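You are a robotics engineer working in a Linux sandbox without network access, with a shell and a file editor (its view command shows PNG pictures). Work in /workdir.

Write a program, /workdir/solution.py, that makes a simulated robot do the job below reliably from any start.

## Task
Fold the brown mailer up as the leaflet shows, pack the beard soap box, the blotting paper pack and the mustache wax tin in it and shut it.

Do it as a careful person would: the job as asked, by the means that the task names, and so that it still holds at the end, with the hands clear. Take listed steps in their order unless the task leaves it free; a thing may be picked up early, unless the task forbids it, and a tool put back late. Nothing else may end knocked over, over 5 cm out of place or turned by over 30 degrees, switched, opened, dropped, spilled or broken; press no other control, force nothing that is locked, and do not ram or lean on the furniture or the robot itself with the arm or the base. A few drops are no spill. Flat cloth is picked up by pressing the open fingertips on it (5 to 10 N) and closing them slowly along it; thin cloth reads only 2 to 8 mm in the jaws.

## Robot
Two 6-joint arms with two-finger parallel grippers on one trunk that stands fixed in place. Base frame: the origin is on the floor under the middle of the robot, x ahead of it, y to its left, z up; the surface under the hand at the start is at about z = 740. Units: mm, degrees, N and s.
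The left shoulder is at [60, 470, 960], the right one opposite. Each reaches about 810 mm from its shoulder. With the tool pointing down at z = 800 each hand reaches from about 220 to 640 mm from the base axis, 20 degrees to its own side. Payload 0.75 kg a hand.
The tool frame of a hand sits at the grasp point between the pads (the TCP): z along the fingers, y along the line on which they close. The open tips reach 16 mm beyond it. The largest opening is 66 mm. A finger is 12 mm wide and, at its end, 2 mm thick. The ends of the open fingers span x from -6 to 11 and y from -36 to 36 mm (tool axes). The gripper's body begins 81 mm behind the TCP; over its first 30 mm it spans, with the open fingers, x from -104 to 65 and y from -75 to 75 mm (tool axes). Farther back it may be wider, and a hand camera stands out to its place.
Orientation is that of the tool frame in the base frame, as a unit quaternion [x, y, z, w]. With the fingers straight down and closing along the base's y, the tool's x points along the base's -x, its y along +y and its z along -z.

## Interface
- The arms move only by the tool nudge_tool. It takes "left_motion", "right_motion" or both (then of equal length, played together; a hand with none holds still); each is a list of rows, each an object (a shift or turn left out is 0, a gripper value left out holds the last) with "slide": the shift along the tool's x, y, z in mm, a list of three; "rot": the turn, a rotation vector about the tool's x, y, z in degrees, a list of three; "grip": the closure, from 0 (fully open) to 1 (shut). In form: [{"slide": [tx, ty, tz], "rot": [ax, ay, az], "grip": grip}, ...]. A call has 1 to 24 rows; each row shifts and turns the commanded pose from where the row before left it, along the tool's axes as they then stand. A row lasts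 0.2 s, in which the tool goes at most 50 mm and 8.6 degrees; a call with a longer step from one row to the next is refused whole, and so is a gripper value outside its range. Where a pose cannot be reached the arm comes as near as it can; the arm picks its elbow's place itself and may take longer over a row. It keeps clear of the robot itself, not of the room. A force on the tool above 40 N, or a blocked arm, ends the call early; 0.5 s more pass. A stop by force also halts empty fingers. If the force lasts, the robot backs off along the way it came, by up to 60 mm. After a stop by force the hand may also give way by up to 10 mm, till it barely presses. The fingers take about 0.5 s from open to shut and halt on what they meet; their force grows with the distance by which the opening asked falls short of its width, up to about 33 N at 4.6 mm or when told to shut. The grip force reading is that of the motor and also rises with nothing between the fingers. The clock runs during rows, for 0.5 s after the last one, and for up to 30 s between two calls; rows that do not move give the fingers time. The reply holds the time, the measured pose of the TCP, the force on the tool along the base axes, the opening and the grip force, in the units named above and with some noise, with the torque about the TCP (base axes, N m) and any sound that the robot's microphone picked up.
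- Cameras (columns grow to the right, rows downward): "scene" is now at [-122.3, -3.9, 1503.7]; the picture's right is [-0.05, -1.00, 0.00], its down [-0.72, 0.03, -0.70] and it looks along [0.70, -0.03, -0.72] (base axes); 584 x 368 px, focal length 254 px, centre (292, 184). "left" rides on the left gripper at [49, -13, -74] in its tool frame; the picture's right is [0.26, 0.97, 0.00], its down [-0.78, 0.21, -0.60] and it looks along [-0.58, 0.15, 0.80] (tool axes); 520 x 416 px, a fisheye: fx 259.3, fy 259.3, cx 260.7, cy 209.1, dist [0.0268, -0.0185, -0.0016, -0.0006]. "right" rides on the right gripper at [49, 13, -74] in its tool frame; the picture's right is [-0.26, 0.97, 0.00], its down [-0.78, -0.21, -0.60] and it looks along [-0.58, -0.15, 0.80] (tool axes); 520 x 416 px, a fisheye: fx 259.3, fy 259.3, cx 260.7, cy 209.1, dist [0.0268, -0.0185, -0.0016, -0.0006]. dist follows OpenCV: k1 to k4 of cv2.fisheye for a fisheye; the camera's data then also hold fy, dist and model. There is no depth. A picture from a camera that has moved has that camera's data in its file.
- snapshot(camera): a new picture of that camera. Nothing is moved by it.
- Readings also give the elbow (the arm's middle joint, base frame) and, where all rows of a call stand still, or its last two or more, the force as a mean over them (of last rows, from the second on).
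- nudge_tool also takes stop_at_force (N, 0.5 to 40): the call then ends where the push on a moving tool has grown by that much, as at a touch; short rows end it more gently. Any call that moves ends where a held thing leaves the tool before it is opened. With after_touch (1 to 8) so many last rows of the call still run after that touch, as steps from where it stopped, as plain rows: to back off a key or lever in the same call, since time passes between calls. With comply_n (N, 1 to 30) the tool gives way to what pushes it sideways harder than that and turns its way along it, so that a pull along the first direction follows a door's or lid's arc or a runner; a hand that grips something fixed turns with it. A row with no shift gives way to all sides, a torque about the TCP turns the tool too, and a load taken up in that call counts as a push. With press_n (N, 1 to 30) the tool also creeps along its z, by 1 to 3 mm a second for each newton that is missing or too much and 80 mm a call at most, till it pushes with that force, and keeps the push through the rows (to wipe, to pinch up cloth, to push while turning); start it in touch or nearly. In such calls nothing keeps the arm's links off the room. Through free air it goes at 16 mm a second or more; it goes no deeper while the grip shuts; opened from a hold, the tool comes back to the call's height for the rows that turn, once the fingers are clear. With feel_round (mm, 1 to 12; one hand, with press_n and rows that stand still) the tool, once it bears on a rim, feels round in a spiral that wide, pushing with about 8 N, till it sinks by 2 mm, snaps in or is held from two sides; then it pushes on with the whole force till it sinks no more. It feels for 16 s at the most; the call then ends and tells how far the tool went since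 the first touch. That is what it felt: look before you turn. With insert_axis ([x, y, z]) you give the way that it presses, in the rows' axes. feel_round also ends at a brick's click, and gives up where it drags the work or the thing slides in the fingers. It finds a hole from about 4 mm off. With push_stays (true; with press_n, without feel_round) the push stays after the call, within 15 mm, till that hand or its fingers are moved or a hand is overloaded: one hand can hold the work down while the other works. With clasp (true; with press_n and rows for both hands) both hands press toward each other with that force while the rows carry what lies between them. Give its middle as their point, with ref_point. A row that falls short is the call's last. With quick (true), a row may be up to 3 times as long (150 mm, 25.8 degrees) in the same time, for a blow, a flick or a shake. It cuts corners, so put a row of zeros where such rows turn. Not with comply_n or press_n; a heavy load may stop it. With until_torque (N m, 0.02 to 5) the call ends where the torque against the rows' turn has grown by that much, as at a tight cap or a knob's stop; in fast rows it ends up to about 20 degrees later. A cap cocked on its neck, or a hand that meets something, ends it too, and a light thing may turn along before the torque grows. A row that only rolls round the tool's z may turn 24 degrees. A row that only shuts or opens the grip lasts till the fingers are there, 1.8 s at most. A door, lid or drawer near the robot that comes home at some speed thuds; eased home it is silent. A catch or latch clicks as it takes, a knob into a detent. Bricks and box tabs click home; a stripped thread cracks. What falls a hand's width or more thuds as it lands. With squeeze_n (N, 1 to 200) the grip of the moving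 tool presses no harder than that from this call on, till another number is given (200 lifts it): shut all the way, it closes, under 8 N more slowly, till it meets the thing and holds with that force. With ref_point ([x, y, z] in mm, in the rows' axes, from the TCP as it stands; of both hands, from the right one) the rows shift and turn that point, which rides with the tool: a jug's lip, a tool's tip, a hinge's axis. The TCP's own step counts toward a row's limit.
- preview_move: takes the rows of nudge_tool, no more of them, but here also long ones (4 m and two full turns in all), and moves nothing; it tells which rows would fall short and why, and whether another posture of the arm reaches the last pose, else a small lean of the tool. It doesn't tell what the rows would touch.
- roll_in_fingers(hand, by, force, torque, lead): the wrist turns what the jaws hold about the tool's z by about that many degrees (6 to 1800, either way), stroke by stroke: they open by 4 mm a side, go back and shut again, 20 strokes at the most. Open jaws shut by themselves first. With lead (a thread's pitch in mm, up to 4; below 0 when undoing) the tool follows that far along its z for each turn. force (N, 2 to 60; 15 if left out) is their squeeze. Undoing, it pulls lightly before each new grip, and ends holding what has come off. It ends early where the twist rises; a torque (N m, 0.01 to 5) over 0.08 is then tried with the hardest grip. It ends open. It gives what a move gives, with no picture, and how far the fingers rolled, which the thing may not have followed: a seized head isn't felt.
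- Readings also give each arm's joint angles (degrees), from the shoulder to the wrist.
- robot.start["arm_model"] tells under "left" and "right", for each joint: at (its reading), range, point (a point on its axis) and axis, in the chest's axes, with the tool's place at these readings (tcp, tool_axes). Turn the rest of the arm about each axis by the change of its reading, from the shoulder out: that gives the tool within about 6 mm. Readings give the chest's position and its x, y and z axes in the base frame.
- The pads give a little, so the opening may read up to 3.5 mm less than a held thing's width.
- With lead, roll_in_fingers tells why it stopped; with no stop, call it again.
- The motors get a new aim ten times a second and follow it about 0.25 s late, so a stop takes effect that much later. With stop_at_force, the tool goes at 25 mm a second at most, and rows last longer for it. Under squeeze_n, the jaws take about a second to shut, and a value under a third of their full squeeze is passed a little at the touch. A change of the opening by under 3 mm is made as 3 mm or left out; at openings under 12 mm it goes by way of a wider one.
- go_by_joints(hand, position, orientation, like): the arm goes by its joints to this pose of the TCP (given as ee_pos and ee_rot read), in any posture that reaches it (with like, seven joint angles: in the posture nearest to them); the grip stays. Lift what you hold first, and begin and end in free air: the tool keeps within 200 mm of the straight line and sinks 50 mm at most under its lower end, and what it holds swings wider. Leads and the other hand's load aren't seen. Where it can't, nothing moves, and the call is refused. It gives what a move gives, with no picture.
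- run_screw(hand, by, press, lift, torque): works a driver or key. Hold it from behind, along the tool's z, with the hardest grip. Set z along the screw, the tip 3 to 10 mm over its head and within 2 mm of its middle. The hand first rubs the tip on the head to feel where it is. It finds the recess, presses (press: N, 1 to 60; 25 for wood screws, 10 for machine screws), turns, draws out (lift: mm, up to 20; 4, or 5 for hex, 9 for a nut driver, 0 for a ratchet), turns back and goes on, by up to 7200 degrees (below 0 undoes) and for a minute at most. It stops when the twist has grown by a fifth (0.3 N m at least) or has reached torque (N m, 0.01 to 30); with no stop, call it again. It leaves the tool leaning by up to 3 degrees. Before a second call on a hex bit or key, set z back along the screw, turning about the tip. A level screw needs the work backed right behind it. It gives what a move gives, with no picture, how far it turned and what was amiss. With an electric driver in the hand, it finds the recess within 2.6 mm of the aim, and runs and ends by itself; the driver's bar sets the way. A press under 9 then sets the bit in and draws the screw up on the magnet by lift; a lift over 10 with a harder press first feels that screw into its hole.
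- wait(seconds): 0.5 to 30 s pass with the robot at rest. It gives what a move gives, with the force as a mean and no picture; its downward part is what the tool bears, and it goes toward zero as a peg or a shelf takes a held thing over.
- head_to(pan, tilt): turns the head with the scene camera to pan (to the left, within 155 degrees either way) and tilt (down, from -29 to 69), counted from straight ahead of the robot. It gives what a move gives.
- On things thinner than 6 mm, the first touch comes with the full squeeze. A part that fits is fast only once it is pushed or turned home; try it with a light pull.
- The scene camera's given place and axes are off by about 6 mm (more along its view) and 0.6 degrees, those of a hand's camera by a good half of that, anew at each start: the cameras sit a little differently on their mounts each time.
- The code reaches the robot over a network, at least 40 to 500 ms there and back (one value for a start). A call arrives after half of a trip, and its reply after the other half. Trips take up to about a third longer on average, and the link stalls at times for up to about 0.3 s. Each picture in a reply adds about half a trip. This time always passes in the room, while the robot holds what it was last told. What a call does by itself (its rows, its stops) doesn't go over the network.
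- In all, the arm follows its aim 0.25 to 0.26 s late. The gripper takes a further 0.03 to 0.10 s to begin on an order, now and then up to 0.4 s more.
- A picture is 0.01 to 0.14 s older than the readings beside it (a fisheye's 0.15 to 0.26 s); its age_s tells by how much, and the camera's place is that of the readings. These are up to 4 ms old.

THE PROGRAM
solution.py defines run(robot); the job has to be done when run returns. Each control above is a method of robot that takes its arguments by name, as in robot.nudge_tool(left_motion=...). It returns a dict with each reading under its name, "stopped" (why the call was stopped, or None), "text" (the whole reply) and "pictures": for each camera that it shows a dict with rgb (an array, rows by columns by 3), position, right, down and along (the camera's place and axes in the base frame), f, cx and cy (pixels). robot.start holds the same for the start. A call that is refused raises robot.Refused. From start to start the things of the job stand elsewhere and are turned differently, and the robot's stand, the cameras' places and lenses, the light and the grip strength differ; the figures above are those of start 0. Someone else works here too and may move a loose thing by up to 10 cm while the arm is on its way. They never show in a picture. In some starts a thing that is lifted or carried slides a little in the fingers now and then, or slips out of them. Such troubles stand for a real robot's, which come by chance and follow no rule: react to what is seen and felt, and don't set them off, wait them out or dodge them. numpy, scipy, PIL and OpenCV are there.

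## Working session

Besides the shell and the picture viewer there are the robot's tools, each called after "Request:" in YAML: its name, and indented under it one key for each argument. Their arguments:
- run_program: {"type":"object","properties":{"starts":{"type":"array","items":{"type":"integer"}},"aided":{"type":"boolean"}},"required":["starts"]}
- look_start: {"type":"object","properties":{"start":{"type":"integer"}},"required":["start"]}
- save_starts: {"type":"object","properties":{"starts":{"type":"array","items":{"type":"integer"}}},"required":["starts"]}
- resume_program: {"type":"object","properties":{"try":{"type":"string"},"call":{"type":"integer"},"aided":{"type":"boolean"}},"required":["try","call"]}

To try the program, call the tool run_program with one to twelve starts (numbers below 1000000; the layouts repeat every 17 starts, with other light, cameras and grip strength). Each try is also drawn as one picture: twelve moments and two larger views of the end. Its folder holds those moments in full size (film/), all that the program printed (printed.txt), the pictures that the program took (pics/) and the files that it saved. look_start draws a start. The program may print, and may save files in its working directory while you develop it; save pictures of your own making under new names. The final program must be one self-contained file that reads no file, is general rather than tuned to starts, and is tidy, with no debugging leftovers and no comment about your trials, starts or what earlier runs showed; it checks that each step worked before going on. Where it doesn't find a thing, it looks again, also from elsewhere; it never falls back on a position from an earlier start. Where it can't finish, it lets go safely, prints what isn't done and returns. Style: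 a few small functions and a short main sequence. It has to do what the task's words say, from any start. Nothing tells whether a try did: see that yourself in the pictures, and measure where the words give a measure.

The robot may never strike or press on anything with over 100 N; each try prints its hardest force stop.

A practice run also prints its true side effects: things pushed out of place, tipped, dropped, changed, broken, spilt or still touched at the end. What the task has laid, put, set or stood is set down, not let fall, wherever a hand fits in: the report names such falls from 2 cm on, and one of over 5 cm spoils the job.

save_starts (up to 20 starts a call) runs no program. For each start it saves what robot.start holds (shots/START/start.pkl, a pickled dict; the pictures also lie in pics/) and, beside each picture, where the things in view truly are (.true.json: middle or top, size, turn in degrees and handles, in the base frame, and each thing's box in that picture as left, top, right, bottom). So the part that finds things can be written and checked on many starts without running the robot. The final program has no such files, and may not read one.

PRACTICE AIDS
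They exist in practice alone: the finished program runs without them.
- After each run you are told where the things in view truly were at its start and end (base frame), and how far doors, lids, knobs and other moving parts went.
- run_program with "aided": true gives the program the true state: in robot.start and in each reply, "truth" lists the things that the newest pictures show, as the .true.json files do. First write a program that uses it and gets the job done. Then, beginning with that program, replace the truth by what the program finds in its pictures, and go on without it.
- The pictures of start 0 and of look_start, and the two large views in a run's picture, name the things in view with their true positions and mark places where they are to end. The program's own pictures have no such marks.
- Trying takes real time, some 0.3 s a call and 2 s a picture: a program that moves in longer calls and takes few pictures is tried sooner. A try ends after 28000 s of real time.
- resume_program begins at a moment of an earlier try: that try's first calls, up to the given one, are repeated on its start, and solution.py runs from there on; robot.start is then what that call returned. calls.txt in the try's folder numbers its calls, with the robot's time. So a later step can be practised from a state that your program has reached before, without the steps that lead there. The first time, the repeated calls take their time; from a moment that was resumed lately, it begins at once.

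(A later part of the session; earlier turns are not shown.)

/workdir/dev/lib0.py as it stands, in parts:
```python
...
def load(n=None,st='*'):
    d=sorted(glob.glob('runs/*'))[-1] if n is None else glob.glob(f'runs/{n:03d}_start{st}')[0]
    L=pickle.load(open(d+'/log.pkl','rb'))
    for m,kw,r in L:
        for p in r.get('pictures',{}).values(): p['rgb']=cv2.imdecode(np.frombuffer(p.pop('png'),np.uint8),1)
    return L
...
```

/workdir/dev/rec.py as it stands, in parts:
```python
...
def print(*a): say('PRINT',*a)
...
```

```bash
cd /workdir; dev/seg 61 62 'fold in the left ears' 'zzz' | cut -c1-170 | head -120
```

```text
[59] T fold in the left ears
[61] shares 0.84 0.8 err [ 1.6 -0.1 -0.8]
[62] 0 0 -0 93 90 89 81 | want [ -8 192   3] off [-0.4  2.2 -0.6] gap 66 F [-2  3  2] [ 2  5 20]
[62] 0 0 -0 93 90 89 81 | want [ -8 192   3] off [-0.3  1.7 -0.7] gap 66 F [-4  6  9] [ 2  4 18]
[62] 0 0 -0 93 90 89 81 | want [ -8 192   3] off [-0.2 -5.   0.2] gap 66 F [ 0 10  8] [ 1 -3 17]
[62] 2 15 15 93 90 89 81 | want [ -8 186  36] off [ 1.6 -8.5  5.5] gap 66 F [1 6 0] [-1 -4 20]
[62] 0 4 -0 93 90 90 81 | want [ -8 198  13] off [-2.4  1.6 -1.1] gap 66 F [-1 -1  0] [ 1  4 21]
[62] 0 4 -0 93 90 89 81 | want [ -8 192   3] off [ 0.9  3.3 -0.4] gap 66 F [-3  4  5] [ 1  2 21]
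[62] 0 4 -0 93 90 89 81 | want [ -8 192   3] off [-0.8 -3.4 -0.2] gap 66 F [-2  2  6] [ 2  2 17]
[62] -0 4 -0 93 90 89 81 | want [ -8 192   3] off [-1.8 -6.8  0.2] gap 66 F [0 9 2] [ 0 -4 21]
[62] 30 40 14 93 90 90 81 | want [ -8 131  95] off [-3.4 -9.7  2.5] gap 66 F [-1  4  2] [ 1 -1 20]
[62] 87 37 9 93 90 90 81 | want [ -8  42 109] off [-3.5 -3.3  3. ] gap 25 F [-3  3  1] [ 0  1 21]
[62] 46 20 1 93 - 89 81 | want [ -8 192 139] off [-0.5  0.2  2.2] gap 25 F [ 2 -2  0] [ 1  3 20]
[65] shares 0.93 0.8 0.83 err [ 1.9 -0.6 -0. ] left top 20(14) left inner 1(10)
[65] T raise the left wall
[67] shares 0.86 0.76 err [ 2.3  0.2 -0. ] left top 20(14) left inner 1(10)
[67] - 20 1 93 90 90 82 | want [114 122 112] off [ 0.7 -0.2  0.7] gap 0 F [-3  1  1] [ 1  2 18]
[67] - 20 1 93 90 90 82 | want [ 96 122 119] off [-0.9 -0.2  0.3] gap 0 F [ 0  0 -2] [ 1  2 20]
[67] - 20 1 93 90 90 84 | want [ 81 122 123] off [ 0.1 -0.   0.4] gap 0 F [ 3 -2 -1] [ 0  0 20]
[67] 46 20 1 - 90 90 88 | want [ 71 122 125] off [ 0.4 -0.7  0.3] gap 0 F [-2  2  1] [ 0  1 18]
[67] T squared left
[67] 49 26 4 93 90 90 88 | want [ -8 188  95] off [-0.5 -2.   0.8] gap 66 F [-1  2  1] [-1 -2 19]
[67] 68 25 3 93 90 90 88 | want [ -8 149 110] off [-0.6 -2.1  0.3] gap 66 F [-2  2  0] [-2 -3 21]
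[67] 87 26 3 93 90 90 88 | want [ -8 108 111] off [-0.7 -2.2 -0.3] gap 66 F [-2  2  0] [-1 -2 20]
[67] 90 36 6 93 90 90 88 | want [ -8 122  75] off [ -6.2 -10.3   1.6] gap 66 F [1 0 4] [-1 -2 16]
[67] 90 46 8 93 90 90 88 | want [ -8 118  73] off [-6.3 -8.9 -1.1] gap 66 F [-1  3  4] [-1 -3 17]
[67] 90 59 9 93 90 90 88 | want [ -8 114  71] off [-6.3 -8.1 -3. ] gap 66 F [-1  2  5] [ 0 -2 16]
[67] 88 85 9 93 90 90 88 | want [ -8 110  66] off [-6.1 -4.3 -6.6] gap 66 F [-1  2  4] [ 0 -1 17]
[67] 88 98 10 93 90 90 88 | want [ -8 108  60] off [-6.  -1.8 -5.9] gap 66 F [-2  3  5] [-1  0 16]
[67] 88 99 13 93 90 90 88 | want [ -8 100  52] off [-3.2 -2.1 -1.6] gap 66 F [-2  3  5] [-1 -2 18]
[67] 88 98 27 92 91 90 88 | want [-8 92 36] off [-0.8 -4.1  0.3] gap 66 F [-2  1  3] [-2 -2 18]
[67] 89 98 37 91 91 90 88 | want [-8 88 26] off [-1.7 -4.5  0.2] gap 62 F [-1  2  3] [-1 -1 20]
[67] 89 98 45 91 90 90 88 | want [-8 86 18] off [-2.2 -5.7  0.8] gap 55 F [-1  2  1] [ 0 -1 19]
[67] 89 98 52 90 90 90 88 | want [-8 86 10] off [-2.4 -6.   2.3] gap 50 F [-1  2  2] [-3 -1 18]
[67] T rolled left
[67] 89 91 73 90 89 90 88 | want [-8 86 10] off [-2.8 -4.5  1.4] gap 24 F [-4  4  4] [-1 -2 19]
[67] 89 75 97 90 90 90 88 | want [-8 86 10] off [-2.3 -0.8 -2.1] gap 18 F [-1  0 23] [-1 -1 19]
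[67] 90 70 108 90 90 91 88 | want [-8 86 10] off [ 6.2 -5.8  7.8] gap 25 F [ 0  0 -2] [ 0 -2  2]
[67] 90 70 110 90 90 91 87 | want [-8 89 30] off [11.  -2.6 19.6] gap 9 F [ 2 -1  1] [-1 -2  2]
[67] 90 70 110 90 90 91 87 | want [-8 89 30] off [ 4.4  0.3 14.6] gap 8 F [0 0 2] [ 0  0 -2]
[67] 87 64 80 89 89 90 87 | want [-8 89 30] off [ 6.1 -5.5 19.8] gap 24 F [ 1  0 -2] [0 0 1]
[67] 90 74 97 90 90 90 87 | want [-8 89 20] off [ 9.7 -5.5 18.6] gap 13 F [0 4 4] [ 0 -3 -1]
[67] 90 73 98 90 90 90 87 | want [-8 89 20] off [ 9.8 -5.6 17.7] gap 13 F [ 2  1 31] [ 0 -1 -1]
[67] 88 69 85 89 89 90 87 | want [-8 89 20] off [ 7.  -7.4 17.5] gap 24 F [-1  1  2] [0 0 0]
[67] 90 73 98 92 91 90 86 | want [-8 89 35] off [14.  -5.5 20.4] gap 10 F [ 2  0 -3] [ 0 -2  3]
[67] 90 71 101 92 90 90 86 | want [-8 89 35] off [11.3 -3.6 18.7] gap 10 F [ 4 -1 23] [ 1 -1  0]
[67] 89 58 69 90 89 90 86 | want [-8 89 35] off [12.  -8.3 24.2] gap 22 F [ 0  1 -2] [ 0 -2  1]
[70] shares 0.91 0.79 0.79 err [ 2.5 -0.1 -0.1] left top 54(84) left inner 63(32)
[70] T roll the left wall
[72] shares 0.83 0.79 err [ 2.8 -0.5 -0. ] left top 54(84) left inner 63(32)
[72] - 54 63 89 88 88 86 | want [115 122 111] off [ 0.4  0.4 -0.4] gap 0 F [ 3 -1 -2] [ 2  3 20]
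[72] - 54 63 89 88 88 86 | want [ 97 122 119] off [-0.4 -0.5 -0.2] gap 0 F [ 3 -2 -1] [ 3  3 20]
[72] - 54 63 89 88 88 86 | want [ 82 122 123] off [-0.2 -0.5  0.8] gap 0 F [ 4 -1 -1] [ 2  4 19]
[72] 51 54 63 89 88 88 87 | want [ 72 122 125] off [-0.3 -0.  -0.5] gap 0 F [ 3 -2 -1] [ 2  3 20]
[72] T squared left
[72] 56 54 63 89 88 88 87 | want [ -8 165  38] off [-0.9 -2.4  2.3] gap 65 F [-4  5  6] [ 2  2 19]
[72] 75 54 63 89 88 88 87 | want [ -8 148  49] off [-0.8 -3.9  1.2] gap 66 F [-2  2  1] [ 3  3 19]
[72] 90 54 63 90 90 88 87 | want [ -8 128  53] off [-0.7 -1.3  0.7] gap 65 F [-2  5  0] [ 2  0 19]
[72] 86 44 63 90 90 91 87 | want [ -8 128  73] off [-2.5 -0.1 -8.4] gap 66 F [  3   0 -12] [ 0 -3 24]
[72] 90 39 63 94 93 92 87 | want [ -8 108  75] off [ 3.7 10.1 -6. ] gap 64 F [-2 11 -4] [ 2 -2 22]
[72] 91 46 63 116 108 91 86 | want [ -8 100  52] off [12.3 11.2  6.8] gap 62 F [-8 19 23] [ 1 -4 22]
[72] PRINT roll the left wall: a move was stopped: stopped in row 3 (left hand): the force on the tool passed its limit at 40 N (the readings are from after the stop); th
[75] shares 0.83 0.63 0.67 err [ 3.7  0.1 -0.4] right front ear 82(92) right outer 21(0) left top 56(65) left inner 63(92)
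[75] T roll the left wall
[77] shares 0.74 0.73 err [ 2.6  0.7 -0.1] right front ear 82(92) right outer 21(0) left top 56(65) left inner 63(92)
[77] - - 63 93 90 89 85 | want [115 122 111] off [ 0.9 -0.6 -0.4] gap 0 F [-3  2  1] [ 3  6 18]
[77] - - 63 93 90 89 85 | want [ 97 122 119] off [0.4 0.2 0.7] gap 0 F [ 4 -1 -1] [ 2  4 20]
[77] - - 63 93 90 89 85 | want [ 82 122 123] off [ 0.4 -0.5  0.3] gap 0 F [ 3 -1 -1] [ 3  6 20]
[77] - - 63 93 90 89 87 | want [ 72 122 125] off [-1.  -0.5  0.2] gap 0 F [-2  0  0] [ 2  5 19]
[77] T squared left
[77] 19 61 68 93 90 89 87 | want [ -8 165  38] off [-2.  -3.2  0.2] gap 66 F [-1  2  1] [ 1  2 18]
[77] 27 60 68 93 90 89 87 | want [ -8 148  49] off [-2.6 -5.3  0.3] gap 66 F [-3  2  1] [ 1  3 18]
[77] 28 61 69 98 97 89 88 | want [ -8 128  53] off [-2.5 -5.6  2.3] gap 66 F [-2  2  0] [ 1  2 17]
[77] 23 57 66 93 90 89 88 | want [ -8 128  73] off [-3.5 -7.3  3.7] gap 66 F [ 1  0 -2] [ 1  2 18]
[77] 23 57 66 93 90 89 88 | want [ -8 108  75] off [-3.2 -6.1  1.7] gap 66 F [-2  2  0] [ 1  2 18]
[77] 21 60 67 93 90 89 88 | want [ -8 100  52] off [-4.2 -0.1 -3.8] gap 66 F [-2  3  1] [ 1  3 18]
[77] 15 75 81 93 92 89 88 | want [-8 92 36] off [-2.8  0.1 -1.7] gap 66 F [-1  2  2] [ 1  2 18]
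[77] 11 80 88 93 90 89 88 | want [-8 88 26] off [-2.2 -1.2  0.2] gap 62 F [-2  4  2] [ 1  5 18]
[77] 9 82 91 93 90 89 88 | want [-8 86 18] off [-2.  -0.7  0.7] gap 55 F [-2  3  0] [ 1  4 18]
[77] 8 86 96 93 90 89 88 | want [-8 86 10] off [-1.6 -1.9  0.7] gap 50 F [-2  3  2] [ 1  3 18]
[77] T rolled left
[77] 11 79 90 93 90 89 88 | want [-8 86 10] off [-1.6 -2.4  0.9] gap 2 F [0 2 4] [ 2  3 18]
[77] 1 79 93 90 90 92 88 | want [-8 86 10] off [-1.   0.  -2.6] gap 2 F [ 3 -2 21] [ 4  7 15]
[77] -0 64 105 90 90 90 88 | want [-8 86 10] off [-5.8 -6.4 -1.1] gap 23 F [ 0 -3  1] [ 1  2 20]
[77] 12 57 66 87 90 90 88 | want [-8 89 30] off [-1.8  1.6  1.5] gap 2 F [ 2 -4  0] [ 2  1 21]
[77] 5 56 66 80 89 92 88 | want [-8 89 30] off [-1.9  7.4 -0.7] gap 3 F [ 5 -5 28] [ 3  6 15]
[77] 6 54 64 82 89 90 88 | want [-8 89 30] off [-2.2  5.8  0.9] gap 24 F [ 0  0 -1] [ 0  1 21]
[77] 6 56 68 84 84 90 87 | want [-8 89 20] off [-0.6  3.8  0.9] gap 2 F [ 0 -2  5] [ 2  3 19]
[77] 2 56 66 83 83 92 87 | want [-8 89 20] off [-0.   4.8 -1.5] gap 2 F [ 2 -1 29] [ 4  6 15]
[77] 2 52 63 83 82 91 87 | want [-8 89 20] off [-1.6  3.6 -1.6] gap 24 F [0 0 2] [-1  0 22]
[77] 12 51 60 88 88 90 87 | want [-8 89 35] off [0.7 0.2 3.9] gap 2 F [-1 -1  0] [ 0  1 20]
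[77] 8 51 60 83 83 92 87 | want [-8 89 35] off [1.1 4.4 2.5] gap 2 F [ 4 -3 26] [ 3  4 17]
[77] 12 51 60 86 86 90 86 | want [-8 89 35] off [0.4 1.1 4.5] gap 24 F [ 1 -2 -1] [ 0  2 19]
[80] shares 0.86 0.69 0.79 err [ 2.4 -0.4 -0.5] right front ear 84(92) right outer 10(0) left top 51(34) left inner 60(79)
[80] T roll the left wall
[80] ERR ['main:1919', 'fold_up:1754', 'achieve:1719'] Unfinished('could not roll the left wall')
```

```bash
cd /workdir; cat dev/calls.py | head -30; W="left outer wall,left wall top,left inner wall" python3 dev/calls.py 61 62 'T rolled left' 1 16 | cut -c1-260; for s in 56 64 68 69; do dev/seg 61 $s 'rolled left' 'roll the left wall' | cut -c1-150| head -8; done
```

```text
"""calls.py run start 'text of a say' before after: the calls round a say"""
import os,sys,pickle,glob,numpy as np
np.set_printoptions(precision=1,suppress=True,linewidth=170)
L=pickle.load(open(glob.glob(f'/workdir/runs/{int(sys.argv[1]):03d}_start{sys.argv[2]}')[0]+'/log.pkl','rb'))
i=[k for k,(m,kw,r) in enumerate(L) if m=='note' and kw['tag']=='say' and sys.argv[3] in kw['text']][int(sys.argv[6]) if len(sys.argv)>6 else 0]
idx=[k for k,(m,kw,r) in enumerate(L) if m!='note']; j=np.searchsorted(idx,i)
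for n in range(j-int(sys.argv[4]),j+int(sys.argv[5])):
    m,kw,r=L[idx[n]]; hs=[h for h in('left','right') if h+'_motion' in kw]
    print(n,m[:5],*[f"{h[0]}{len(kw[h+'_motion'])}" for h in hs],*([f"| {np.array(r[h+'_ee_pos'])} F{np.array(r[h+'_ft_force']).round().astype(int)} g{r[h+'_finger_gap']:.0f}" for h in('left','right')] if 'left_ee_pos' in r else []),(r.get('stopped') or '')[:30],r.get('heard',''),*[f"box {t['centre']} {t['yaw']+90} t{t['tilt']}" for t in r.get('truth') or [] if t['name']=='brown mailer'],*[f"{t['name'][13:]} {t['now']}" for t in r.get('truth') or [] if t['name'][13:] in os.environ.get('W','').split(',')])
580 nudge l2 r2 | [358.4  85.2 768.8] F[-1  2  2] g50 | [313.9 -33.8 790.8] F[-3 -1 18] g2   box [371.0, 6.0, 741.0] -1.0 t0 left inner wall 51.8 left outer wall 88.9 left wall top 98.1
581 nudge l1 | [358.1  86.5 767.9] F[-4  4  4] g24 | [314.1 -34.  790.8] F[-1 -2 19] g2   box [372.0, 6.0, 741.0] -1.0 t0 left inner wall 73.1 left outer wall 89.0 left wall top 90.6
582 nudge l3 | [358.1  86.6 767.8] F[-2  2 13] g24 | [314.2 -34.  790.7] F[ 1  1 17] g2   box [372.0, 6.0, 741.0] -1.0 t0 left inner wall 74.0 left outer wall 89.0 left wall top 90.0
583 nudge l2 | [358.2  86.7 767.8] F[-3  2 17] g24 | [314.2 -34.  790.7] F[ 1 -1 17] g2   box [372.0, 6.0, 741.0] -1.0 t0 left inner wall 74.6 left outer wall 89.0 left wall top 89.6
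584 nudge l2 | [358.6  88.3 767.6] F[-3  4 22] g21 | [314.3 -34.  790.7] F[ 0 -1 19] g2   box [372.0, 6.0, 741.0] -1.0 t0 left inner wall 85.9 left outer wall 89.3 left wall top 81.5
585 nudge l2 | [358.5  88.9 767.3] F[-3  3 25] g19 | [314.3 -34.  790.7] F[-1 -1 18] g2   box [372.0, 6.0, 741.0] -1.0 t0 left inner wall 90.5 left outer wall 89.2 left wall top 78.7
586 nudge l2 | [358.7  90.2 764.4] F[-1  0 23] g18 | [314.3 -33.9 790.7] F[-1 -1 19] g2   box [372.0, 6.0, 741.0] -1.0 t0 left inner wall 97.0 left outer wall 89.2 left wall top 74.7
587 nudge l9 | [365.2  91.9 764.3] F[ 1  2 -8] g8 | [317.4 -35.7 791.8] F[ 0 -4  7] g2   box [377.0, 4.0, 745.0] -3.0 t2 left outer wall 90.0 left inner wall 109.9 left wall top 70.2
588 nudge l1 | [366.8  85.3 774.3] F[ 0  0 -2] g25 | [316.9 -35.  792.1] F[ 0 -2  2] g2   box [375.0, 5.0, 745.0] -2.0 t2 left inner wall 108.5 left outer wall 89.8 left wall top 69.7
589 nudge l2 | [369.1  88.  806.6] F[ 3 -2 -3] g23 | [316.7 -34.7 792.5] F[ 0 -2  3] g2   box [375.0, 6.0, 746.0] -1.0 t3 left wall top 67.2 left inner wall 82.8 left outer wall 87.6
590 nudge l1 | [371.4  91.6 806.3] F[ 2 -1  1] g9 | [317.4 -35.3 792.5] F[-1 -2  2] g2   box [376.0, 5.0, 746.0] -2.0 t2 left wall top 69.6 left inner wall 110.4 left outer wall 90.0
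591 nudge l3 | [368.9  92.9 804.4] F[ 2 -2  0] g9 | [317.  -35.2 792.3] F[-1 -2 -1] g2   box [375.0, 5.0, 745.0] -1.0 t2 left wall top 69.5 left inner wall 110.5 left outer wall 90.0
592 nudge l2 | [368.1  93.2 804.1] F[0 1 0] g8 | [316.6 -35.1 792. ] F[-1 -1  1] g2   box [374.0, 6.0, 745.0] -1.0 t2 left wall top 69.5 left inner wall 110.5 left outer wall 90.0
593 nudge l2 | [366.5  93.7 803.7] F[1 0 2] g8 | [315.5 -34.4 791.9] F[ 0  0 -1] g2   box [373.0, 6.0, 744.0] -1.0 t1 left wall top 69.5 left inner wall 110.5 left outer wall 90.0
594 nudge l2 | [365.2  94.5 801.3] F[0 0 2] g8 | [314.7 -34.3 791.9] F[ 0  0 -2] g2   box [372.0, 6.0, 743.0] 0.0 t1 left wall top 69.5 left inner wall 110.5 left outer wall 90.0
595 nudge l7 | [368.4  92.5 804.1] F[1 1 0] g8 | [316.1 -35.1 791.8] F[-1 -4  2] g2   box [374.0, 5.0, 745.0] -1.0 t2 left wall top 68.3 left inner wall 111.6 left outer wall 90.0
596 nudge l1 | [366.6  88.9 806.5] F[ 1  0 -2] g24 | [315.3 -34.8 791.7] F[0 0 1] g2   box [373.0, 6.0, 743.0] -1.0 t1 left wall top 63.9 left inner wall 80.2 left outer wall 87.2
[69] T rolled left
[69] 90 71 109 90 90 90 88 | want [-8 86 10] off [2.5 2.  0.6] gap 8 F [-2  5  4] [ 1 -1 17]
[69] 90 74 107 90 90 90 88 | want [-8 86 10] off [2.5 1.9 0.1] gap 8 F [ 3 -1 30] [ 2  1 15]
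[69] 90 77 102 90 90 90 88 | want [-8 86 10] off [ 1.3  0.4 -0.3] gap 24 F [1 0 0] [ 1 -1 18]
[69] 90 78 103 90 90 90 88 | want [-8 89 30] off [-3.7  0.8 -0.3] gap 8 F [ 2 -5 -1] [ 0  0 16]
[69] 90 78 102 90 90 90 88 | want [-8 89 30] off [-4.6  1.4 -0.7] gap 8 F [ 2 -8 26] [ 3  3 14]
[69] 90 79 101 90 90 90 88 | want [-8 89 30] off [-2.   4.9 -0.3] gap 24 F [ 1 -3 -1] [ 2  1 16]
[69] 90 79 101 90 90 90 88 | want [-8 89 20] off [-2.3  2.5 -1.9] gap 8 F [0 0 5] [ 2  2 15]
[81] T rolled left
[81] 90 70 110 90 90 90 88 | want [-8 86 10] off [1.9 1.7 2.3] gap 8 F [-5  7  7] [-1  0 21]
[81] SOUND heard: click, click
[81] 90 81 99 90 90 90 88 | want [-8 86 10] off [ 1.4  2.  -2.4] gap 9 F [ 2 -4 24] [ 1  1 20]
[81] 90 82 98 90 90 90 88 | want [-8 86 10] off [-0.3  1.1 -2.6] gap 25 F [-1  0  0] [ 0  1 20]
[84] shares 0.87 0.74 0.76 err [ 2.9 -1.1 -1.1] left inner 98(92) left top 82(63)
[84] T roll the left wall
[79] T rolled left
[79] 90 70 110 90 90 90 88 | want [-8 86 10] off [3.4 0.7 1.2] gap 8 F [-2  8  8] [-1 -1 21]
[79] 90 72 109 90 90 90 88 | want [-8 86 10] off [3.6 0.6 0.9] gap 8 F [ 1  1 29] [ 1  0 20]
[79] 90 70 109 90 90 90 88 | want [-8 86 10] off [ 2.2 -1.1  1. ] gap 24 F [0 0 0] [-1 -2 22]
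[79] 90 70 110 90 90 90 88 | want [-8 89 30] off [-3.6 -0.4 -1.1] gap 8 F [ 1 -5 -1] [ 1  2 20]
[79] 90 70 110 90 90 90 88 | want [-8 89 30] off [-5.2  0.4 -1.7] gap 8 F [ 3 -6 26] [ 1  2 19]
[79] 90 70 109 90 90 90 88 | want [-8 89 30] off [-3.3  3.2 -1.2] gap 24 F [ 0 -1 -1] [ 0  0 20]
[79] 90 70 110 90 90 90 88 | want [-8 89 20] off [-3.6  1.1 -1.8] gap 8 F [-2  2  3] [ 0  1 19]
[67] T rolled left
[67] 90 70 110 90 90 90 86 | want [-8 86 10] off [3.2 0.7 2.6] gap 8 F [-3  6  6] [-2 -3 24]
[67] 90 73 107 90 90 90 86 | want [-8 86 10] off [3.5 1.  2.2] gap 8 F [ 0  2 31] [ 1 -2 21]
[67] 90 76 103 90 90 90 86 | want [-8 86 10] off [ 2.6 -0.6  1.7] gap 24 F [0 0 1] [-1 -4 24]
[67] 90 78 102 90 90 90 86 | want [-8 89 30] off [-1.4  0.3  0.8] gap 8 F [ 1 -2 -1] [ 0 -1 21]
[67] 90 79 101 90 90 90 86 | want [-8 89 30] off [-1.7  1.1  0.2] gap 8 F [ 4 -8 25] [ 2  2 19]
[67] 90 79 100 90 90 90 86 | want [-8 89 30] off [-0.4  4.6  0.5] gap 24 F [ 1  0 -2] [ 0  0 21]
[67] 90 79 101 90 90 90 86 | want [-8 89 20] off [-2.   2.5 -2.1] gap 8 F [-1  2  2] [ 1  2 19]
```

```bash
cd /workdir; python3 - <<'E'
import pickle,numpy as np
L=[x for x in pickle.load(open('runs/061_start62/log.pkl','rb')) if x[0]!='note']
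for n in (586,587,588,589):
    print(n,L[n][2]['text'][:700].replace('\n',' | '))
    print(np.round(np.sum([r.get('slide',[0,0,0]) for r in L[n][1]['left_motion']],0),1), L[n][2]['right_joint angles'],L[n][2]['right_grip_force'],L[n][2]['left_grip_force'])
E
sed -n 586,592p runs/061_start62/calls.txt | cut -c1-200
```

```text
586 time: 979.7 | left_ee_pos: [358.7, 90.2, 764.4] | left_ee_rot: [0.999, -0.037, 0.006, -0.001] | left_ft_force: [-0.6, -0.1, 23.4] | left_torque: [-0.3, -0.13, -0.04] | left_finger_gap: 17.8 | left_grip_force: 11.9 | left_joint angles: [52.1, 41.4, 0.0, 85.8, -0.9, 52.4, -131.6] | left_elbow: [208.9, 278.0, 1146.2] | right_ee_pos: [314.3, -33.9, 790.7] | right_ee_rot: [0.701, 0.689, 0.138, -0.126] | right_ft_force: [-0.9, -1.0, 19.0] | right_torque: [0.17, 0.01, 0.0] | right_finger_gap: 1.9 | right_grip_force: 19.8 | right_joint angles: [55.4, 33.8, 0.0, 97.8, 21.4, 31.5, 129.7] | right_elbow: [183.0, -292.1, 1176.0] | left joints allow a turn about the tool's z of: [40.0, -300.0] | chest position: [-0.5, -0.0, 960.2] | chest axe
[-2.2 -2.3  4.6] [55.4, 33.8, 0.0, 97.8, 21.4, 31.5, 129.7] 19.8 11.9
587 time: 982.6 | left_ee_pos: [365.2, 91.9, 764.3] | left_ee_rot: [0.999, -0.042, 0.01, -0.004] | left_ft_force: [1.3, 2.3, -7.9] | left_torque: [0.2, -0.04, -0.16] | left_finger_gap: 8.5 | left_grip_force: 19.6 | left_joint angles: [51.6, 41.8, 0.0, 85.0, -1.5, 52.8, -132.4] | left_elbow: [212.0, 279.1, 1144.0] | right_ee_pos: [317.4, -35.7, 791.8] | right_ee_rot: [0.705, 0.684, 0.138, -0.126] | right_ft_force: [-0.5, -4.4, 7.2] | right_torque: [0.21, -0.13, -0.1] | right_finger_gap: 2.2 | right_grip_force: 19.9 | right_joint angles: [55.0, 33.7, 0.0, 97.8, 21.6, 31.6, 129.8] | right_elbow: [184.0, -293.1, 1175.9] | left joints allow a turn about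 the tool's z of: [40.0, -300.0] | chest position: [-0.2, 0.1, 960.2] | chest axes: [[
[ 13.5  13.5 -27.6] [55.0, 33.7, 0.0, 97.8, 21.6, 31.6, 129.8] 19.9 19.6
588 time: 983.7 | left_ee_pos: [366.8, 85.3, 774.3] | left_ee_rot: [0.999, -0.037, 0.017, 0.008] | left_ft_force: [0.3, 0.4, -2.3] | left_mean force: [0.98, 0.76, -3.73] | left_torque: [0.12, 0.04, -0.02] | left_finger_gap: 24.9 | left_grip_force: 0.9 | left_joint angles: [51.8, 40.7, 0.0, 84.8, -1.2, 52.5, -131.8] | left_elbow: [209.1, 281.0, 1148.1] | right_ee_pos: [316.9, -35.0, 792.1] | right_ee_rot: [0.704, 0.685, 0.138, -0.127] | right_ft_force: [0.2, -2.5, 1.5] | right_mean force: [-0.41, -2.08, 3.19] | right_torque: [0.0, -0.05, -0.04] | right_finger_gap: 2.1 | right_grip_force: 20.1 | right_joint angles: [55.1, 33.7, 0.0, 97.8, 21.6, 31.6, 129.7] | right_elbow: [184.0, -293.1, 1175.9] | left joints allow a turn about the to
[0 0 0] [55.1, 33.7, 0.0, 97.8, 21.6, 31.6, 129.7] 20.1 0.9
589 time: 985.4 | left_ee_pos: [369.1, 88.0, 806.6] | left_ee_rot: [0.999, -0.041, 0.024, 0.017] | left_ft_force: [3.2, -1.5, -3.0] | left_torque: [0.04, 0.03, 0.01] | left_finger_gap: 22.9 | left_grip_force: 1.8 | left_joint angles: [51.3, 36.4, 0.0, 85.8, -1.0, 54.4, -132.8] | left_elbow: [201.1, 294.2, 1166.0] | right_ee_pos: [316.7, -34.7, 792.5] | right_ee_rot: [0.703, 0.686, 0.139, -0.127] | right_ft_force: [-0.2, -1.9, 3.3] | right_torque: [0.04, -0.06, -0.06] | right_finger_gap: 2.1 | right_grip_force: 19.9 | right_joint angles: [55.1, 33.7, 0.0, 97.8, 21.7, 31.6, 129.7] | right_elbow: [184.0, -293.0, 1177.0] | left joints allow a turn about the tool's z of: [40.0, -300.0] | chest position: [-0.1, 0.1, 960.2] | chest axes: [
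[  1.5  -5.2 -30.5] [55.1, 33.7, 0.0, 97.8, 21.7, 31.6, 129.7] 19.9 1.8
586 979.7 s nudge_tool
587 982.6 s nudge_tool
588 983.7 s nudge_tool
589 985.4 s nudge_tool
590 986.9 s nudge_tool
591 988.1 s nudge_tool
592 989.2 s nudge_tool
```

```bash
cd /workdir; python3 - <<'E'
import pickle,numpy as np,glob
np.set_printoptions(precision=1,suppress=True,linewidth=170)
for d in sorted(glob.glob('runs/05[67]_start*')+glob.glob('runs/061_start*')):
    try: L=pickle.load(open(d+'/log.pkl','rb'))
    except Exception as e: continue
    prev=None; lab=''; n=-1
    for m,kw,r in L:
        if m=='note':
            if kw['tag']=='state': lab=kw['label']
            continue
        n+=1
        if 'left_ft_force' not in r: continue
        if prev is not None and m=='nudge_tool':
            for h,o in (('left','right'),('right','left')):
                if h+'_motion' not in kw and prev[h+'_ft_force'][2]-r[h+'_ft_force'][2]>8:
                    print(d[5:],n,'after',lab,h,prev[h+'_ft_force'][2],'->',r[h+'_ft_force'][2],np.subtract(r[h+'_ee_pos'],prev[h+'_ee_pos']),'other F',r[o+'_ft_force'],r[o+'_finger_gap'],(r['stopped'] or '')[:50])
        prev=r
E
```

```text
056_start48 796 after rolled right left 28.6 -> 20.2 [ 0.8  0.6 -0.2] other F [-1.7, -4.6, 15.2] 8.3 
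057_start51 581 after rolled left right 17.0 -> 2.2 [ 2.7 -3.  -0.2] other F [-0.9, 3.3, 5.1] 8.4 stopped in row 1 (left hand): the held thing left 
057_start63 1360 after rolled right left 19.5 -> 0.6 [-0.7 -0.8 -0.2] other F [0.1, -1.5, 0.1] 23.4 stopped in row 2 (right hand): the held thing left
061_start58 720 after rolled left right 19.3 -> 1.0 [-1.   0.8 -0.2] other F [-0.9, 1.2, 0.1] 8.3 stopped in row 1 (right hand): the force on the to
061_start62 587 after rolled left right 19.0 -> 7.2 [ 3.1 -1.8  1.1] other F [1.3, 2.3, -7.9] 8.5 
```

```bash
cd /workdir; python3 - <<'E'
import pickle,numpy as np
L=[x for x in pickle.load(open('runs/061_start62/log.pkl','rb')) if x[0]!='note']
print(L[587][2]['text'][640:1800].replace('\n',' | '))
for n in range(586,612):
    r=L[n][2]
    if 'right_ft_force' in r: print(n,L[n][0][:5],[k[0] for k in L[n][1] if 'motion' in k],r['right_ee_pos'],r['right_ft_force'],r['right_finger_gap'],[ (t['centre'],t['tilt']) for t in r.get('truth') or [] if t['name']=='brown mailer'])
E
dev/seg 61 58 'rolled left' 'seat the left wall' | cut -c1-150; W="left outer wall,left wall top,left inner wall" python3 dev/calls.py 61 58 'T rolled left' 0 30 | cut -c1-200 | sed -n 8,30p
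```

```text
0, -300.0] | chest position: [-0.2, 0.1, 960.2] | chest axes: [[1.0, 0.0, 0.0001], [0.0, 1.0, 0.0], [-0.0001, 0.0, 1.0]] | head pan, tilt: [0.0, 55.0]
586 nudge ['l'] [314.3, -33.9, 790.7] [-0.9, -1.0, 19.0] 1.9 [([372.0, 6.0, 741.0], 0)]
587 nudge ['l'] [317.4, -35.7, 791.8] [-0.5, -4.4, 7.2] 2.2 [([377.0, 4.0, 745.0], 2)]
588 nudge ['l'] [316.9, -35.0, 792.1] [0.2, -2.5, 1.5] 2.1 [([375.0, 5.0, 745.0], 2)]
589 nudge ['l'] [316.7, -34.7, 792.5] [-0.2, -1.9, 3.3] 2.1 [([375.0, 6.0, 746.0], 3)]
590 nudge ['l'] [317.4, -35.3, 792.5] [-1.0, -1.7, 2.4] 2.1 [([376.0, 5.0, 746.0], 2)]
591 nudge ['l'] [317.0, -35.2, 792.3] [-1.1, -1.5, -0.6] 2.1 [([375.0, 5.0, 745.0], 2)]
592 nudge ['l'] [316.6, -35.1, 792.0] [-0.6, -1.0, 0.8] 1.9 [([374.0, 6.0, 745.0], 2)]
593 nudge ['l'] [315.5, -34.4, 791.9] [-0.4, -0.2, -0.9] 1.9 [([373.0, 6.0, 744.0], 1)]
594 nudge ['l'] [314.7, -34.3, 791.9] [0.0, -0.1, -1.6] 2.1 [([372.0, 6.0, 743.0], 1)]
595 nudge ['l'] [316.1, -35.1, 791.8] [-0.7, -3.8, 1.5] 2.1 [([374.0, 5.0, 745.0], 2)]
596 nudge ['l'] [315.3, -34.8, 791.7] [-0.1, -0.5, 0.9] 1.9 [([373.0, 6.0, 743.0], 1)]
597 nudge ['l'] [315.5, -35.0, 791.7] [-1.3, -0.5, -0.8] 2.1 [([373.0, 5.0, 742.0], 0)]
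598 nudge ['l'] [316.8, -36.3, 791.2] [0.2, -3.0, -0.6] 2.1 [([375.0, 3.0, 742.0], 0)]
599 nudge ['l'] [316.9, -36.4, 791.1] [0.7, -1.5, -1.3] 2.1 [([375.0, 3.0, 742.0], 0)]
600 nudge ['l'] [317.0, -36.4, 791.0] [0.1, -1.3, -0.5] 2.1 [([375.0, 2.0, 742.0], 0)]
601 nudge ['l'] [317.0, -36.4, 791.0] [0.2, -1.4, -1.9] 2.1 [([375.0, 2.0, 742.0], 0)]
602 nudge ['l'] [317.1, -36.4, 790.9] [0.9, -2.0, -1.0] 2.1 [([375.0, 2.0, 742.0], 0)]
603 nudge ['l'] [317.1, -36.4, 790.9] [1.0, -1.5, -0.7] 2.1 [([375.0, 2.0, 742.0], 0)]
604 nudge ['l'] [317.1, -36.4, 790.8] [0.2, -1.1, -0.9] 2.1 [([375.0, 2.0, 742.0], 0)]
605 nudge ['l'] [317.1, -36.5, 790.7] [0.4, -3.4, -0.2] 2.1 [([375.0, 2.0, 742.0], 0)]
606 nudge ['l'] [316.1, -35.9, 790.6] [-0.1, 0.1, 0.1] 1.9 [([374.0, 4.0, 742.0], 0)]
607 nudge ['l'] [316.3, -35.8, 790.8] [0.2, -1.8, 1.9] 2.1 [([374.0, 4.0, 743.0], 1)]
608 nudge ['l'] [317.7, -36.5, 790.9] [0.0, -2.5, 3.2] 2.1 [([376.0, 2.0, 742.0], 1)]
609 nudge ['l'] [317.8, -36.5, 791.0] [0.9, -2.2, 1.7] 2.1 [([376.0, 2.0, 742.0], 0)]
610 nudge ['l'] [317.6, -36.5, 790.9] [-0.3, -2.9, 0.5] 2.1 [([375.0, 3.0, 742.0], 0)]
611 nudge ['l'] [317.4, -36.5, 790.8] [-1.1, -1.7, -0.4] 2.1 [([375.0, 3.0, 742.0], 0)]
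[79] T rolled left
[79] 90 69 111 90 90 90 86 | want [-8 86 10] off [1.4 1.7 0.7] gap 8 F [-2  5  6] [ 0 -2 19]
[79] 90 71 109 90 90 90 86 | want [-8 86 10] off [1.4 1.6 0.5] gap 8 F [ 2  0 30] [ 0 -1 18]
[79] 90 70 109 90 90 90 86 | want [-8 86 10] off [1.2 1.5 0.3] gap 24 F [0 1 0] [-1 -3 20]
[79] 90 73 107 90 90 89 86 | want [-8 89 30] off [-3.8  0.6 -0.5] gap 8 F [-1  1  0] [0 0 1]
[79] 90 74 106 90 90 89 86 | want [-8 89 30] off [-4.   0.5 -0.7] gap 8 F [ 2 -3 31] [ 1  2 -1]
[79] 90 76 103 90 90 90 86 | want [-8 89 30] off [-3.6  1.  -0.6] gap 24 F [0 1 0] [0 0 0]
[79] 90 77 103 90 90 90 86 | want [-8 89 20] off [-5.9  1.6 -8.8] gap 8 F [-1  1  2] [ 0  0 -1]
[79] 90 79 102 90 90 90 86 | want [-8 89 20] off [-5.8  1.2 -9.3] gap 8 F [ 1  0 31] [ 1  1 -1]
[79] SOUND heard: click, click
[79] 90 80 99 90 90 90 88 | want [-8 89 20] off [-5.5  1.4 -9.9] gap 24 F [0 1 1] [ 0 -1  0]
[82] shares 0.87 0.78 0.8 err [ 1.4 -1.3 -0.2] left inner 99(92) left top 80(61)
[82] T roll the left wall
[82] 90 80 99 - - 90 88 | want [-28  86  67] off [ 0.3  1.  -0.7] gap 14 F [-1  1 11] [-1  1 11]
[82] 90 87 93 - - 90 88 | want [-28  86  67] off [ 0.4  1.2 -1.6] gap 14 F [ 0  0 18] [ 0  0 18]
[82] 90 89 92 - - 90 88 | want [-28  86  67] off [ 0.4  1.4 -1.9] gap 14 F [ 1 -1 29] [ 1 -1 29]
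[85] shares 0.88 0.78 0.82 err [ 1.4 -1.1 -0.2]
[85] T seat the left wall
718 nudge l1 | [353.1 100.1 767.4] F[0 1 0] g24 | [306.9 -30.2 788.4] F[-1 -3 20] g2   box [365.0, 12.0, 742.0] -1.0 t0 left outer wall 89.9 left inner wall 109.1 left wall top 69.5
719 nudge l2 | [351.3 104.5 787.5] F[ 2 -3 -2] g24 | [306.9 -30.2 788.4] F[-1 -1 19] g2   box [365.0, 12.0, 742.0] -1.0 t0 left inner wall 109.1 left outer wall 89.9 left wall top 69.5
720 nudge l1 | [348.3 102.5 786.9] F[-1  1  0] g8 | [305.9 -29.4 788.2] F[0 0 1] g2 stopped in row 1 (right hand):  box [364.0, 14.0, 742.0] 0.0 t0 left inner wall 107.3 left outer wall 89.9 left wall
721 nudge l3 | [348.2 102.4 786.9] F[ 0 -1  7] g8 | [306.1 -29.5 788.2] F[ 1  2 -2] g2   box [363.0, 14.0, 742.0] 0.0 t0 left inner wall 107.4 left outer wall 89.9 left wall top 72.8
722 nudge l2 | [348.2 102.4 786.9] F[ 1 -2 12] g8 | [306.1 -29.4 788.2] F[ 0  2 -1] g2   box [363.0, 14.0, 742.0] 0.0 t0 left inner wall 107.3 left outer wall 89.9 left wall top 72.8
723 nudge l2 | [348.2 102.4 786.9] F[ 2 -3 15] g8 | [306.1 -29.4 788.2] F[0 1 0] g2   box [363.0, 14.0, 742.0] 0.0 t0 left inner wall 107.3 left outer wall 89.9 left wall top 72.9
724 nudge l2 | [348.1 102.4 786.9] F[ 2 -3 18] g8 | [306.2 -29.4 788.2] F[-1  1 -1] g2   box [363.0, 14.0, 742.0] 0.0 t0 left inner wall 107.2 left outer wall 89.9 left wall top 72.9
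725 nudge l2 | [348.1 102.4 786.8] F[ 2 -2 26] g8 | [306.2 -29.4 788.2] F[1 2 0] g2   box [363.0, 14.0, 742.0] 0.0 t0 left inner wall 107.1 left outer wall 89.9 left wall top 73.1
726 nudge l2 | [348.1 102.4 786.7] F[ 2 -3 31] g8 | [306.3 -29.3 788.2] F[ 1  2 -1] g2   box [363.0, 14.0, 742.0] 0.0 t0 left inner wall 106.4 left outer wall 89.9 left wall top 73.7
727 nudge l10 | [348.1 102.7 786.7] F[ 0 -1  0] g8 | [305.9 -29.  788.3] F[ 0  0 -1] g2   box [363.0, 14.0, 742.0] 0.0 t0 left inner wall 105.4 left outer wall 89.8 left wall top 74.9
728 nudge l1 | [348.5 102.9 786.8] F[0 1 0] g24 | [305.9 -29.  788.3] F[0 0 0] g2   box [363.0, 14.0, 742.0] 0.0 t0 left inner wall 103.2 left outer wall 89.7 left wall top 75.9
729 nudge l1 | [346.8 104.3 769. ] F[-1  0  0] g24 | [306.  -29.  788.3] F[1 0 1] g2   box [363.0, 14.0, 742.0] 0.0 t0 left outer wall 89.7 left inner wall 102.8 left wall top 76.4
730 nudge l1 | [346.2 103.1 768.6] F[-1  1  2] g8 | [305.6 -28.5 788.6] F[ 0  0 -1] g2   box [363.0, 15.0, 742.0] 0.0 t0 left outer wall 90.0 left inner wall 103.3 left wall top 77.0
731 nudge l3 | [346.2 102.9 768.3] F[-1  0 15] g8 | [305.9 -28.6 788.5] F[ 0  2 -2] g2   box [363.0, 15.0, 742.0] 0.0 t0 left outer wall 90.0 left inner wall 103.3 left wall top 77.1
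732 nudge l2 | [346.2 102.9 768.3] F[ 0 -2 18] g8 | [305.9 -28.6 788.5] F[-1  1 -1] g2   box [363.0, 15.0, 742.0] 0.0 t0 left outer wall 90.0 left inner wall 103.2 left wall top 77.1
733 nudge l2 | [346.2 102.8 768.3] F[ 0  0 22] g8 | [305.9 -28.6 788.5] F[-1  1 -1] g2   box [363.0, 15.0, 742.0] 0.0 t0 left outer wall 90.0 left inner wall 103.2 left wall top 77.1
734 nudge l2 | [346.2 102.8 768.3] F[ 0 -1 26] g8 | [305.9 -28.6 788.5] F[ 1  0 -1] g2   box [363.0, 15.0, 742.0] 0.0 t0 left outer wall 90.0 left inner wall 102.9 left wall top 77.5
735 nudge l2 | [346.2 102.8 768.1] F[ 1  0 31] g8 | [305.9 -28.6 788.5] F[ 1  1 -1] g2   box [363.0, 15.0, 742.0] 0.0 t0 left outer wall 90.0 left inner wall 101.7 left wall top 78.6
736 nudge l9 | [346.3 102.9 768. ] F[-2  1  7] g8 | [305.8 -28.6 788.5] F[-1 -1  0] g2  click, click box [363.0, 15.0, 742.0] 0.0 t0 left outer wall 90.0 left inner wall 100.5 left wall top 79.9
737 nudge l1 | [346.6 102.9 767.5] F[0 1 1] g24 | [305.8 -28.6 788.5] F[ 0 -1  0] g2   box [363.0, 15.0, 742.0] 0.0 t0 left outer wall 89.6 left inner wall 99.3 left wall top 79.9
738 nudge l1 | [346.6 102.9 767.4] F[-1  0  1] g24 | [305.8 -28.6 788.5] F[0 2 0] g2   box [363.0, 15.0, 742.0] 0.0 t0 left outer wall 89.6 left inner wall 99.3 left wall top 79.9
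739 nudge l4 | [351.  102.6 871.3] F[ 0  0 -2] g24 | [305.9 -28.6 788.5] F[-1  0  0] g2   box [363.0, 15.0, 742.0] 0.0 t0 left wall top 79.9 left inner wall 99.3 left outer wall 89.6
740 nudge l20 | [342.1 231.6 978.3] F[ 2 -1  1] g66 | [305.9 -28.7 788.5] F[0 0 1] g2   box [363.0, 15.0, 742.0] 0.0 t0 left inner wall 99.3 left wall top 80.0
```

```bash
cd /workdir; python3 dev/calls.py 61 72 'PRINT clear the bench' 9 2 | cut -c1-220; dev/ss 61 72 | sed -n 1,14p | cut -c1-160; python3 dev/calls.py 61 70 'PRINT clear the bench' 7 1 | cut -c1-220; dev/seg 61 72 'bring the blank to 278' 'bring the blank to 362' | cut -c1-150 | head -60
```

```text
/workdir/runs/061_start72
[9] T cal
[15] see left beard None
[15] PRINT clear the bench: a move was stopped: stopped in row 2 (left hand): the force on the tool passed its limit at 44 N (the readings are from after the st
[18] shares 0.91 0.93 0.77 err [0. 0. 0.]
[18] T clear the bench
[27] down beard soap box [ 3.4 -1.4  1.3] 40.9 [-2.5  0.3  4.6]
[28] see scene beard None
[32] down mustache wax tin [-1.  -1.1 -0.4] 39.9 [0.8 0.2 4.5]
[36] shares 0.91 0.93 0.79 err [0.1 0.5 0. ]
[36] T clear the bench
[37] see scene beard None
[43] shares 0.9 0.92 0.81 err [0.  0.7 0.8]
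[43] T bring the blank to 278
[43] T bring the blank to 278
[46] shares 0.87 0.92 0.82 err [-1.1  0.5  0.9]
[46] T bring the blank to 278
[48] shares 0.81 0.89 err [-0.5  1.2  0.7]
[49] 0 -0 0 | want [181 104   4] off [-0.9 -0.2  0. ] gap 66 F [ 4 -3 -2] [-1 -2 20]
[49] 0 -0 0 | want [181 104   4] off [-0.9 -0.  -0.2] gap 66 F [3 2 3] [-2 -4 18]
[49] 0 -0 -0 | want [181 104   4] off [-1.1 -0.2  0.2] gap 66 F [6 3 2] [-5 -6 22]
[49] 1 -2 -0 | want [164 104  74] off [-25.2 -21.5  -1. ] gap 66 F [ 3 -4 -1] [-5 -5 21]
[49] 1 -2 -0 | want [185 107  26] off [ 0.9 -0.6  2.2] gap 66 F [-3  2  0] [-1 -1 19]
[49] slip 0
[49] 1 -2 -0 | want [181 104   4] off [-0.4  0.2 -0.4] gap 66 F [ 5 -3 -2] [-1 -2 20]
[49] 1 -1 -0 | want [181 104   4] off [-1.3 -0.2 -0.2] gap 66 F [ 7 -3  2] [-3 -2 17]
[49] 1 -1 -0 | want [181 104   4] off [-1.5 -0.6  0.4] gap 66 F [10  4  1] [-6 -5 18]
[49] 1 -1 -0 | want [164 104  73] off [-30.7 -25.4  -2.4] gap 66 F [ 3 -4 -2] [-6 -6 18]
[49] 1 -1 -0 | want [185 107  26] off [0.  1.1 1. ] gap 66 F [-2  4  1] [ 0  2 18]
[49] slip 2
[49] 1 -1 -0 | want [181 104   4] off [-0.2  2.2 -0.6] gap 66 F [ 4 -2 -1] [ 1  1 16]
[49] 1 -1 -0 | want [181 104   4] off [-3.   0.6  0.4] gap 66 F [ 0  2 -1] [-2 -2 16]
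[49] 1 -1 -0 | want [181 104   4] off [-3.2  0.5 -0.2] gap 66 F [8 2 5] [-4 -3 18]
[49] 1 -1 -0 | want [164 104  74] off [-29.2 -25.5  -1.9] gap 66 F [ 3 -4 -1] [-4 -2 16]
[49] 1 -1 -0 | want [185 107  26] off [0.8 0.1 0.7] gap 66 F [-3  2  1] [ 0 -2 18]
[49] slip 1
[49] 1 -1 -0 | want [181 104   4] off [ 0.4  1.7 -0.5] gap 66 F [ 4 -4 -2] [ 0  0 18]
[49] 1 -1 -0 | want [181 104   4] off [-3.3  0.7 -0.4] gap 66 F [ 6 -2  2] [-2  0 15]
[49] 1 -1 -0 | want [181 104   4] off [-3.2  0.5 -0.2] gap 66 F [8 2 2] [-4 -4 20]
[49] 1 - -0 | want [120 104 117] off [-14.  -10.   -0.9] gap 66 F [ 4 -4 -1] [-1  0 15]
[49] 1 - - | want [ 52 104 133] off [-9.1 -5.9 -0. ] gap 66 F [ 2 -2 -1] [-1  1 17]
[49] 1 -1 -0 | want [146 104  99] off [-1.1  0.3 -0.9] gap 66 F [-3  3  0] [ 1  4 17]
[52] shares 0.86 0.89 0.81 err [-0.7  0.7  0.3]
[52] T lift the lid
[54] shares 0.85 0.89 err [-0.6  1.1 -0. ]
[55] 2 -1 -0 | want [181 104   3] off [ 1.1  2.6 -0.2] gap 66 F [ 5 -4 -1] [ 0  2 17]
[55] 2 -1 -0 | want [181 104   3] off [-2.6  1.5 -0.2] gap 66 F [3 2 3] [ 0  1 17]
[55] 2 -1 -0 | want [181 104   3] off [-2.7  1.3  0.2] gap 66 F [6 5 2] [-2 -1 19]
[55] 18 11 11 | want [164 104  73] off [-2.8  0.5 -2.5] gap 66 F [8 1 0] [-3 -2 20]
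[55] 4 -1 -0 | want [185 107  25] off [-1.2 -1.4  0.7] gap 66 F [-2  3  0] [-1 -2 22]
[55] 2 -1 -0 | want [181 104   3] off [ 1.2  0.3 -0.4] gap 66 F [ 4 -3 -1] [-2 -2 21]
[55] 2 -1 -0 | want [181 104   3] off [-2.  -0.2 -0.5] gap 66 F [4 0 4] [-2 -1 21]
[55] 2 -1 -0 | want [181 104   3] off [-2.5 -0.6  0.1] gap 66 F [8 3 2] [-5 -6 22]
[55] 43 13 12 | want [120 104 117] off [-2.1 -0.8  2.4] gap 66 F [ 6 -1  0] [-3 -3 21]
[55] 74 10 11 | want [ 53 104 133] off [-2.3 -1.6  0.9] gap 66 F [ 2 -1  0] [-1  1 20]
[55] 37 1 1 | want [146 104  98] off [2.  0.5 0.1] gap 66 F [-4  3  0] [-2  0 20]
[58] shares 0.89 0.87 0.71 err [-1.8  0.6  0.3]
[58] T lift the lid
[61] shares 0.91 0.88 0.78 err [-0.9  0.2  0.1]
[61] T bring the blank to 362Traceback (most recent call last):
  File "/workdir/dev/calls.py", line 9, in <module>
    print(n,m[:5],*[f"{h[0]}{len(kw[h+'_motion'])}" for h in hs],*([f"| {np.array(r[h+'_ee_pos'])} F{np.array(r[h+'_ft_force']).round().astype(int)} g{r[h+'_finger_gap']:.0f}" for h in('left','right')] if 'left_ee_pos' in r else []),(r.get('stopped') or '')[:30],r.get('heard',''),*[f"box {t['centre']} {t['yaw']+90} t{t['tilt']}" for t in r.get('truth') or [] if t['name']=='brown mailer'],*[f"{t['name'][13:]} {t['now']}" for t in r.get('truth') or [] if t['name'][13:] in os.environ.get('W','').split(',')])
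                                                                                                                                                                                                                                                                                                                                                                                                                             ~^^^^^^^
KeyError: 'now'
Traceback (most recent call last):
  File "/workdir/dev/calls.py", line 9, in <module>
    print(n,m[:5],*[f"{h[0]}{len(kw[h+'_motion'])}" for h in hs],*([f"| {np.array(r[h+'_ee_pos'])} F{np.array(r[h+'_ft_force']).round().astype(int)} g{r[h+'_finger_gap']:.0f}" for h in('left','right')] if 'left_ee_pos' in r else []),(r.get('stopped') or '')[:30],r.get('heard',''),*[f"box {t['centre']} {t['yaw']+90} t{t['tilt']}" for t in r.get('truth') or [] if t['name']=='brown mailer'],*[f"{t['name'][13:]} {t['now']}" for t in r.get('truth') or [] if t['name'][13:] in os.environ.get('W','').split(',')])
                                                                                                                                                                                                                                                                                                                                                                                                                             ~^^^^^^^
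KeyError: 'now'
Exception ignored on flushing sys.stdout:
BrokenPipeError: [Errno 32] Broken pipe
```

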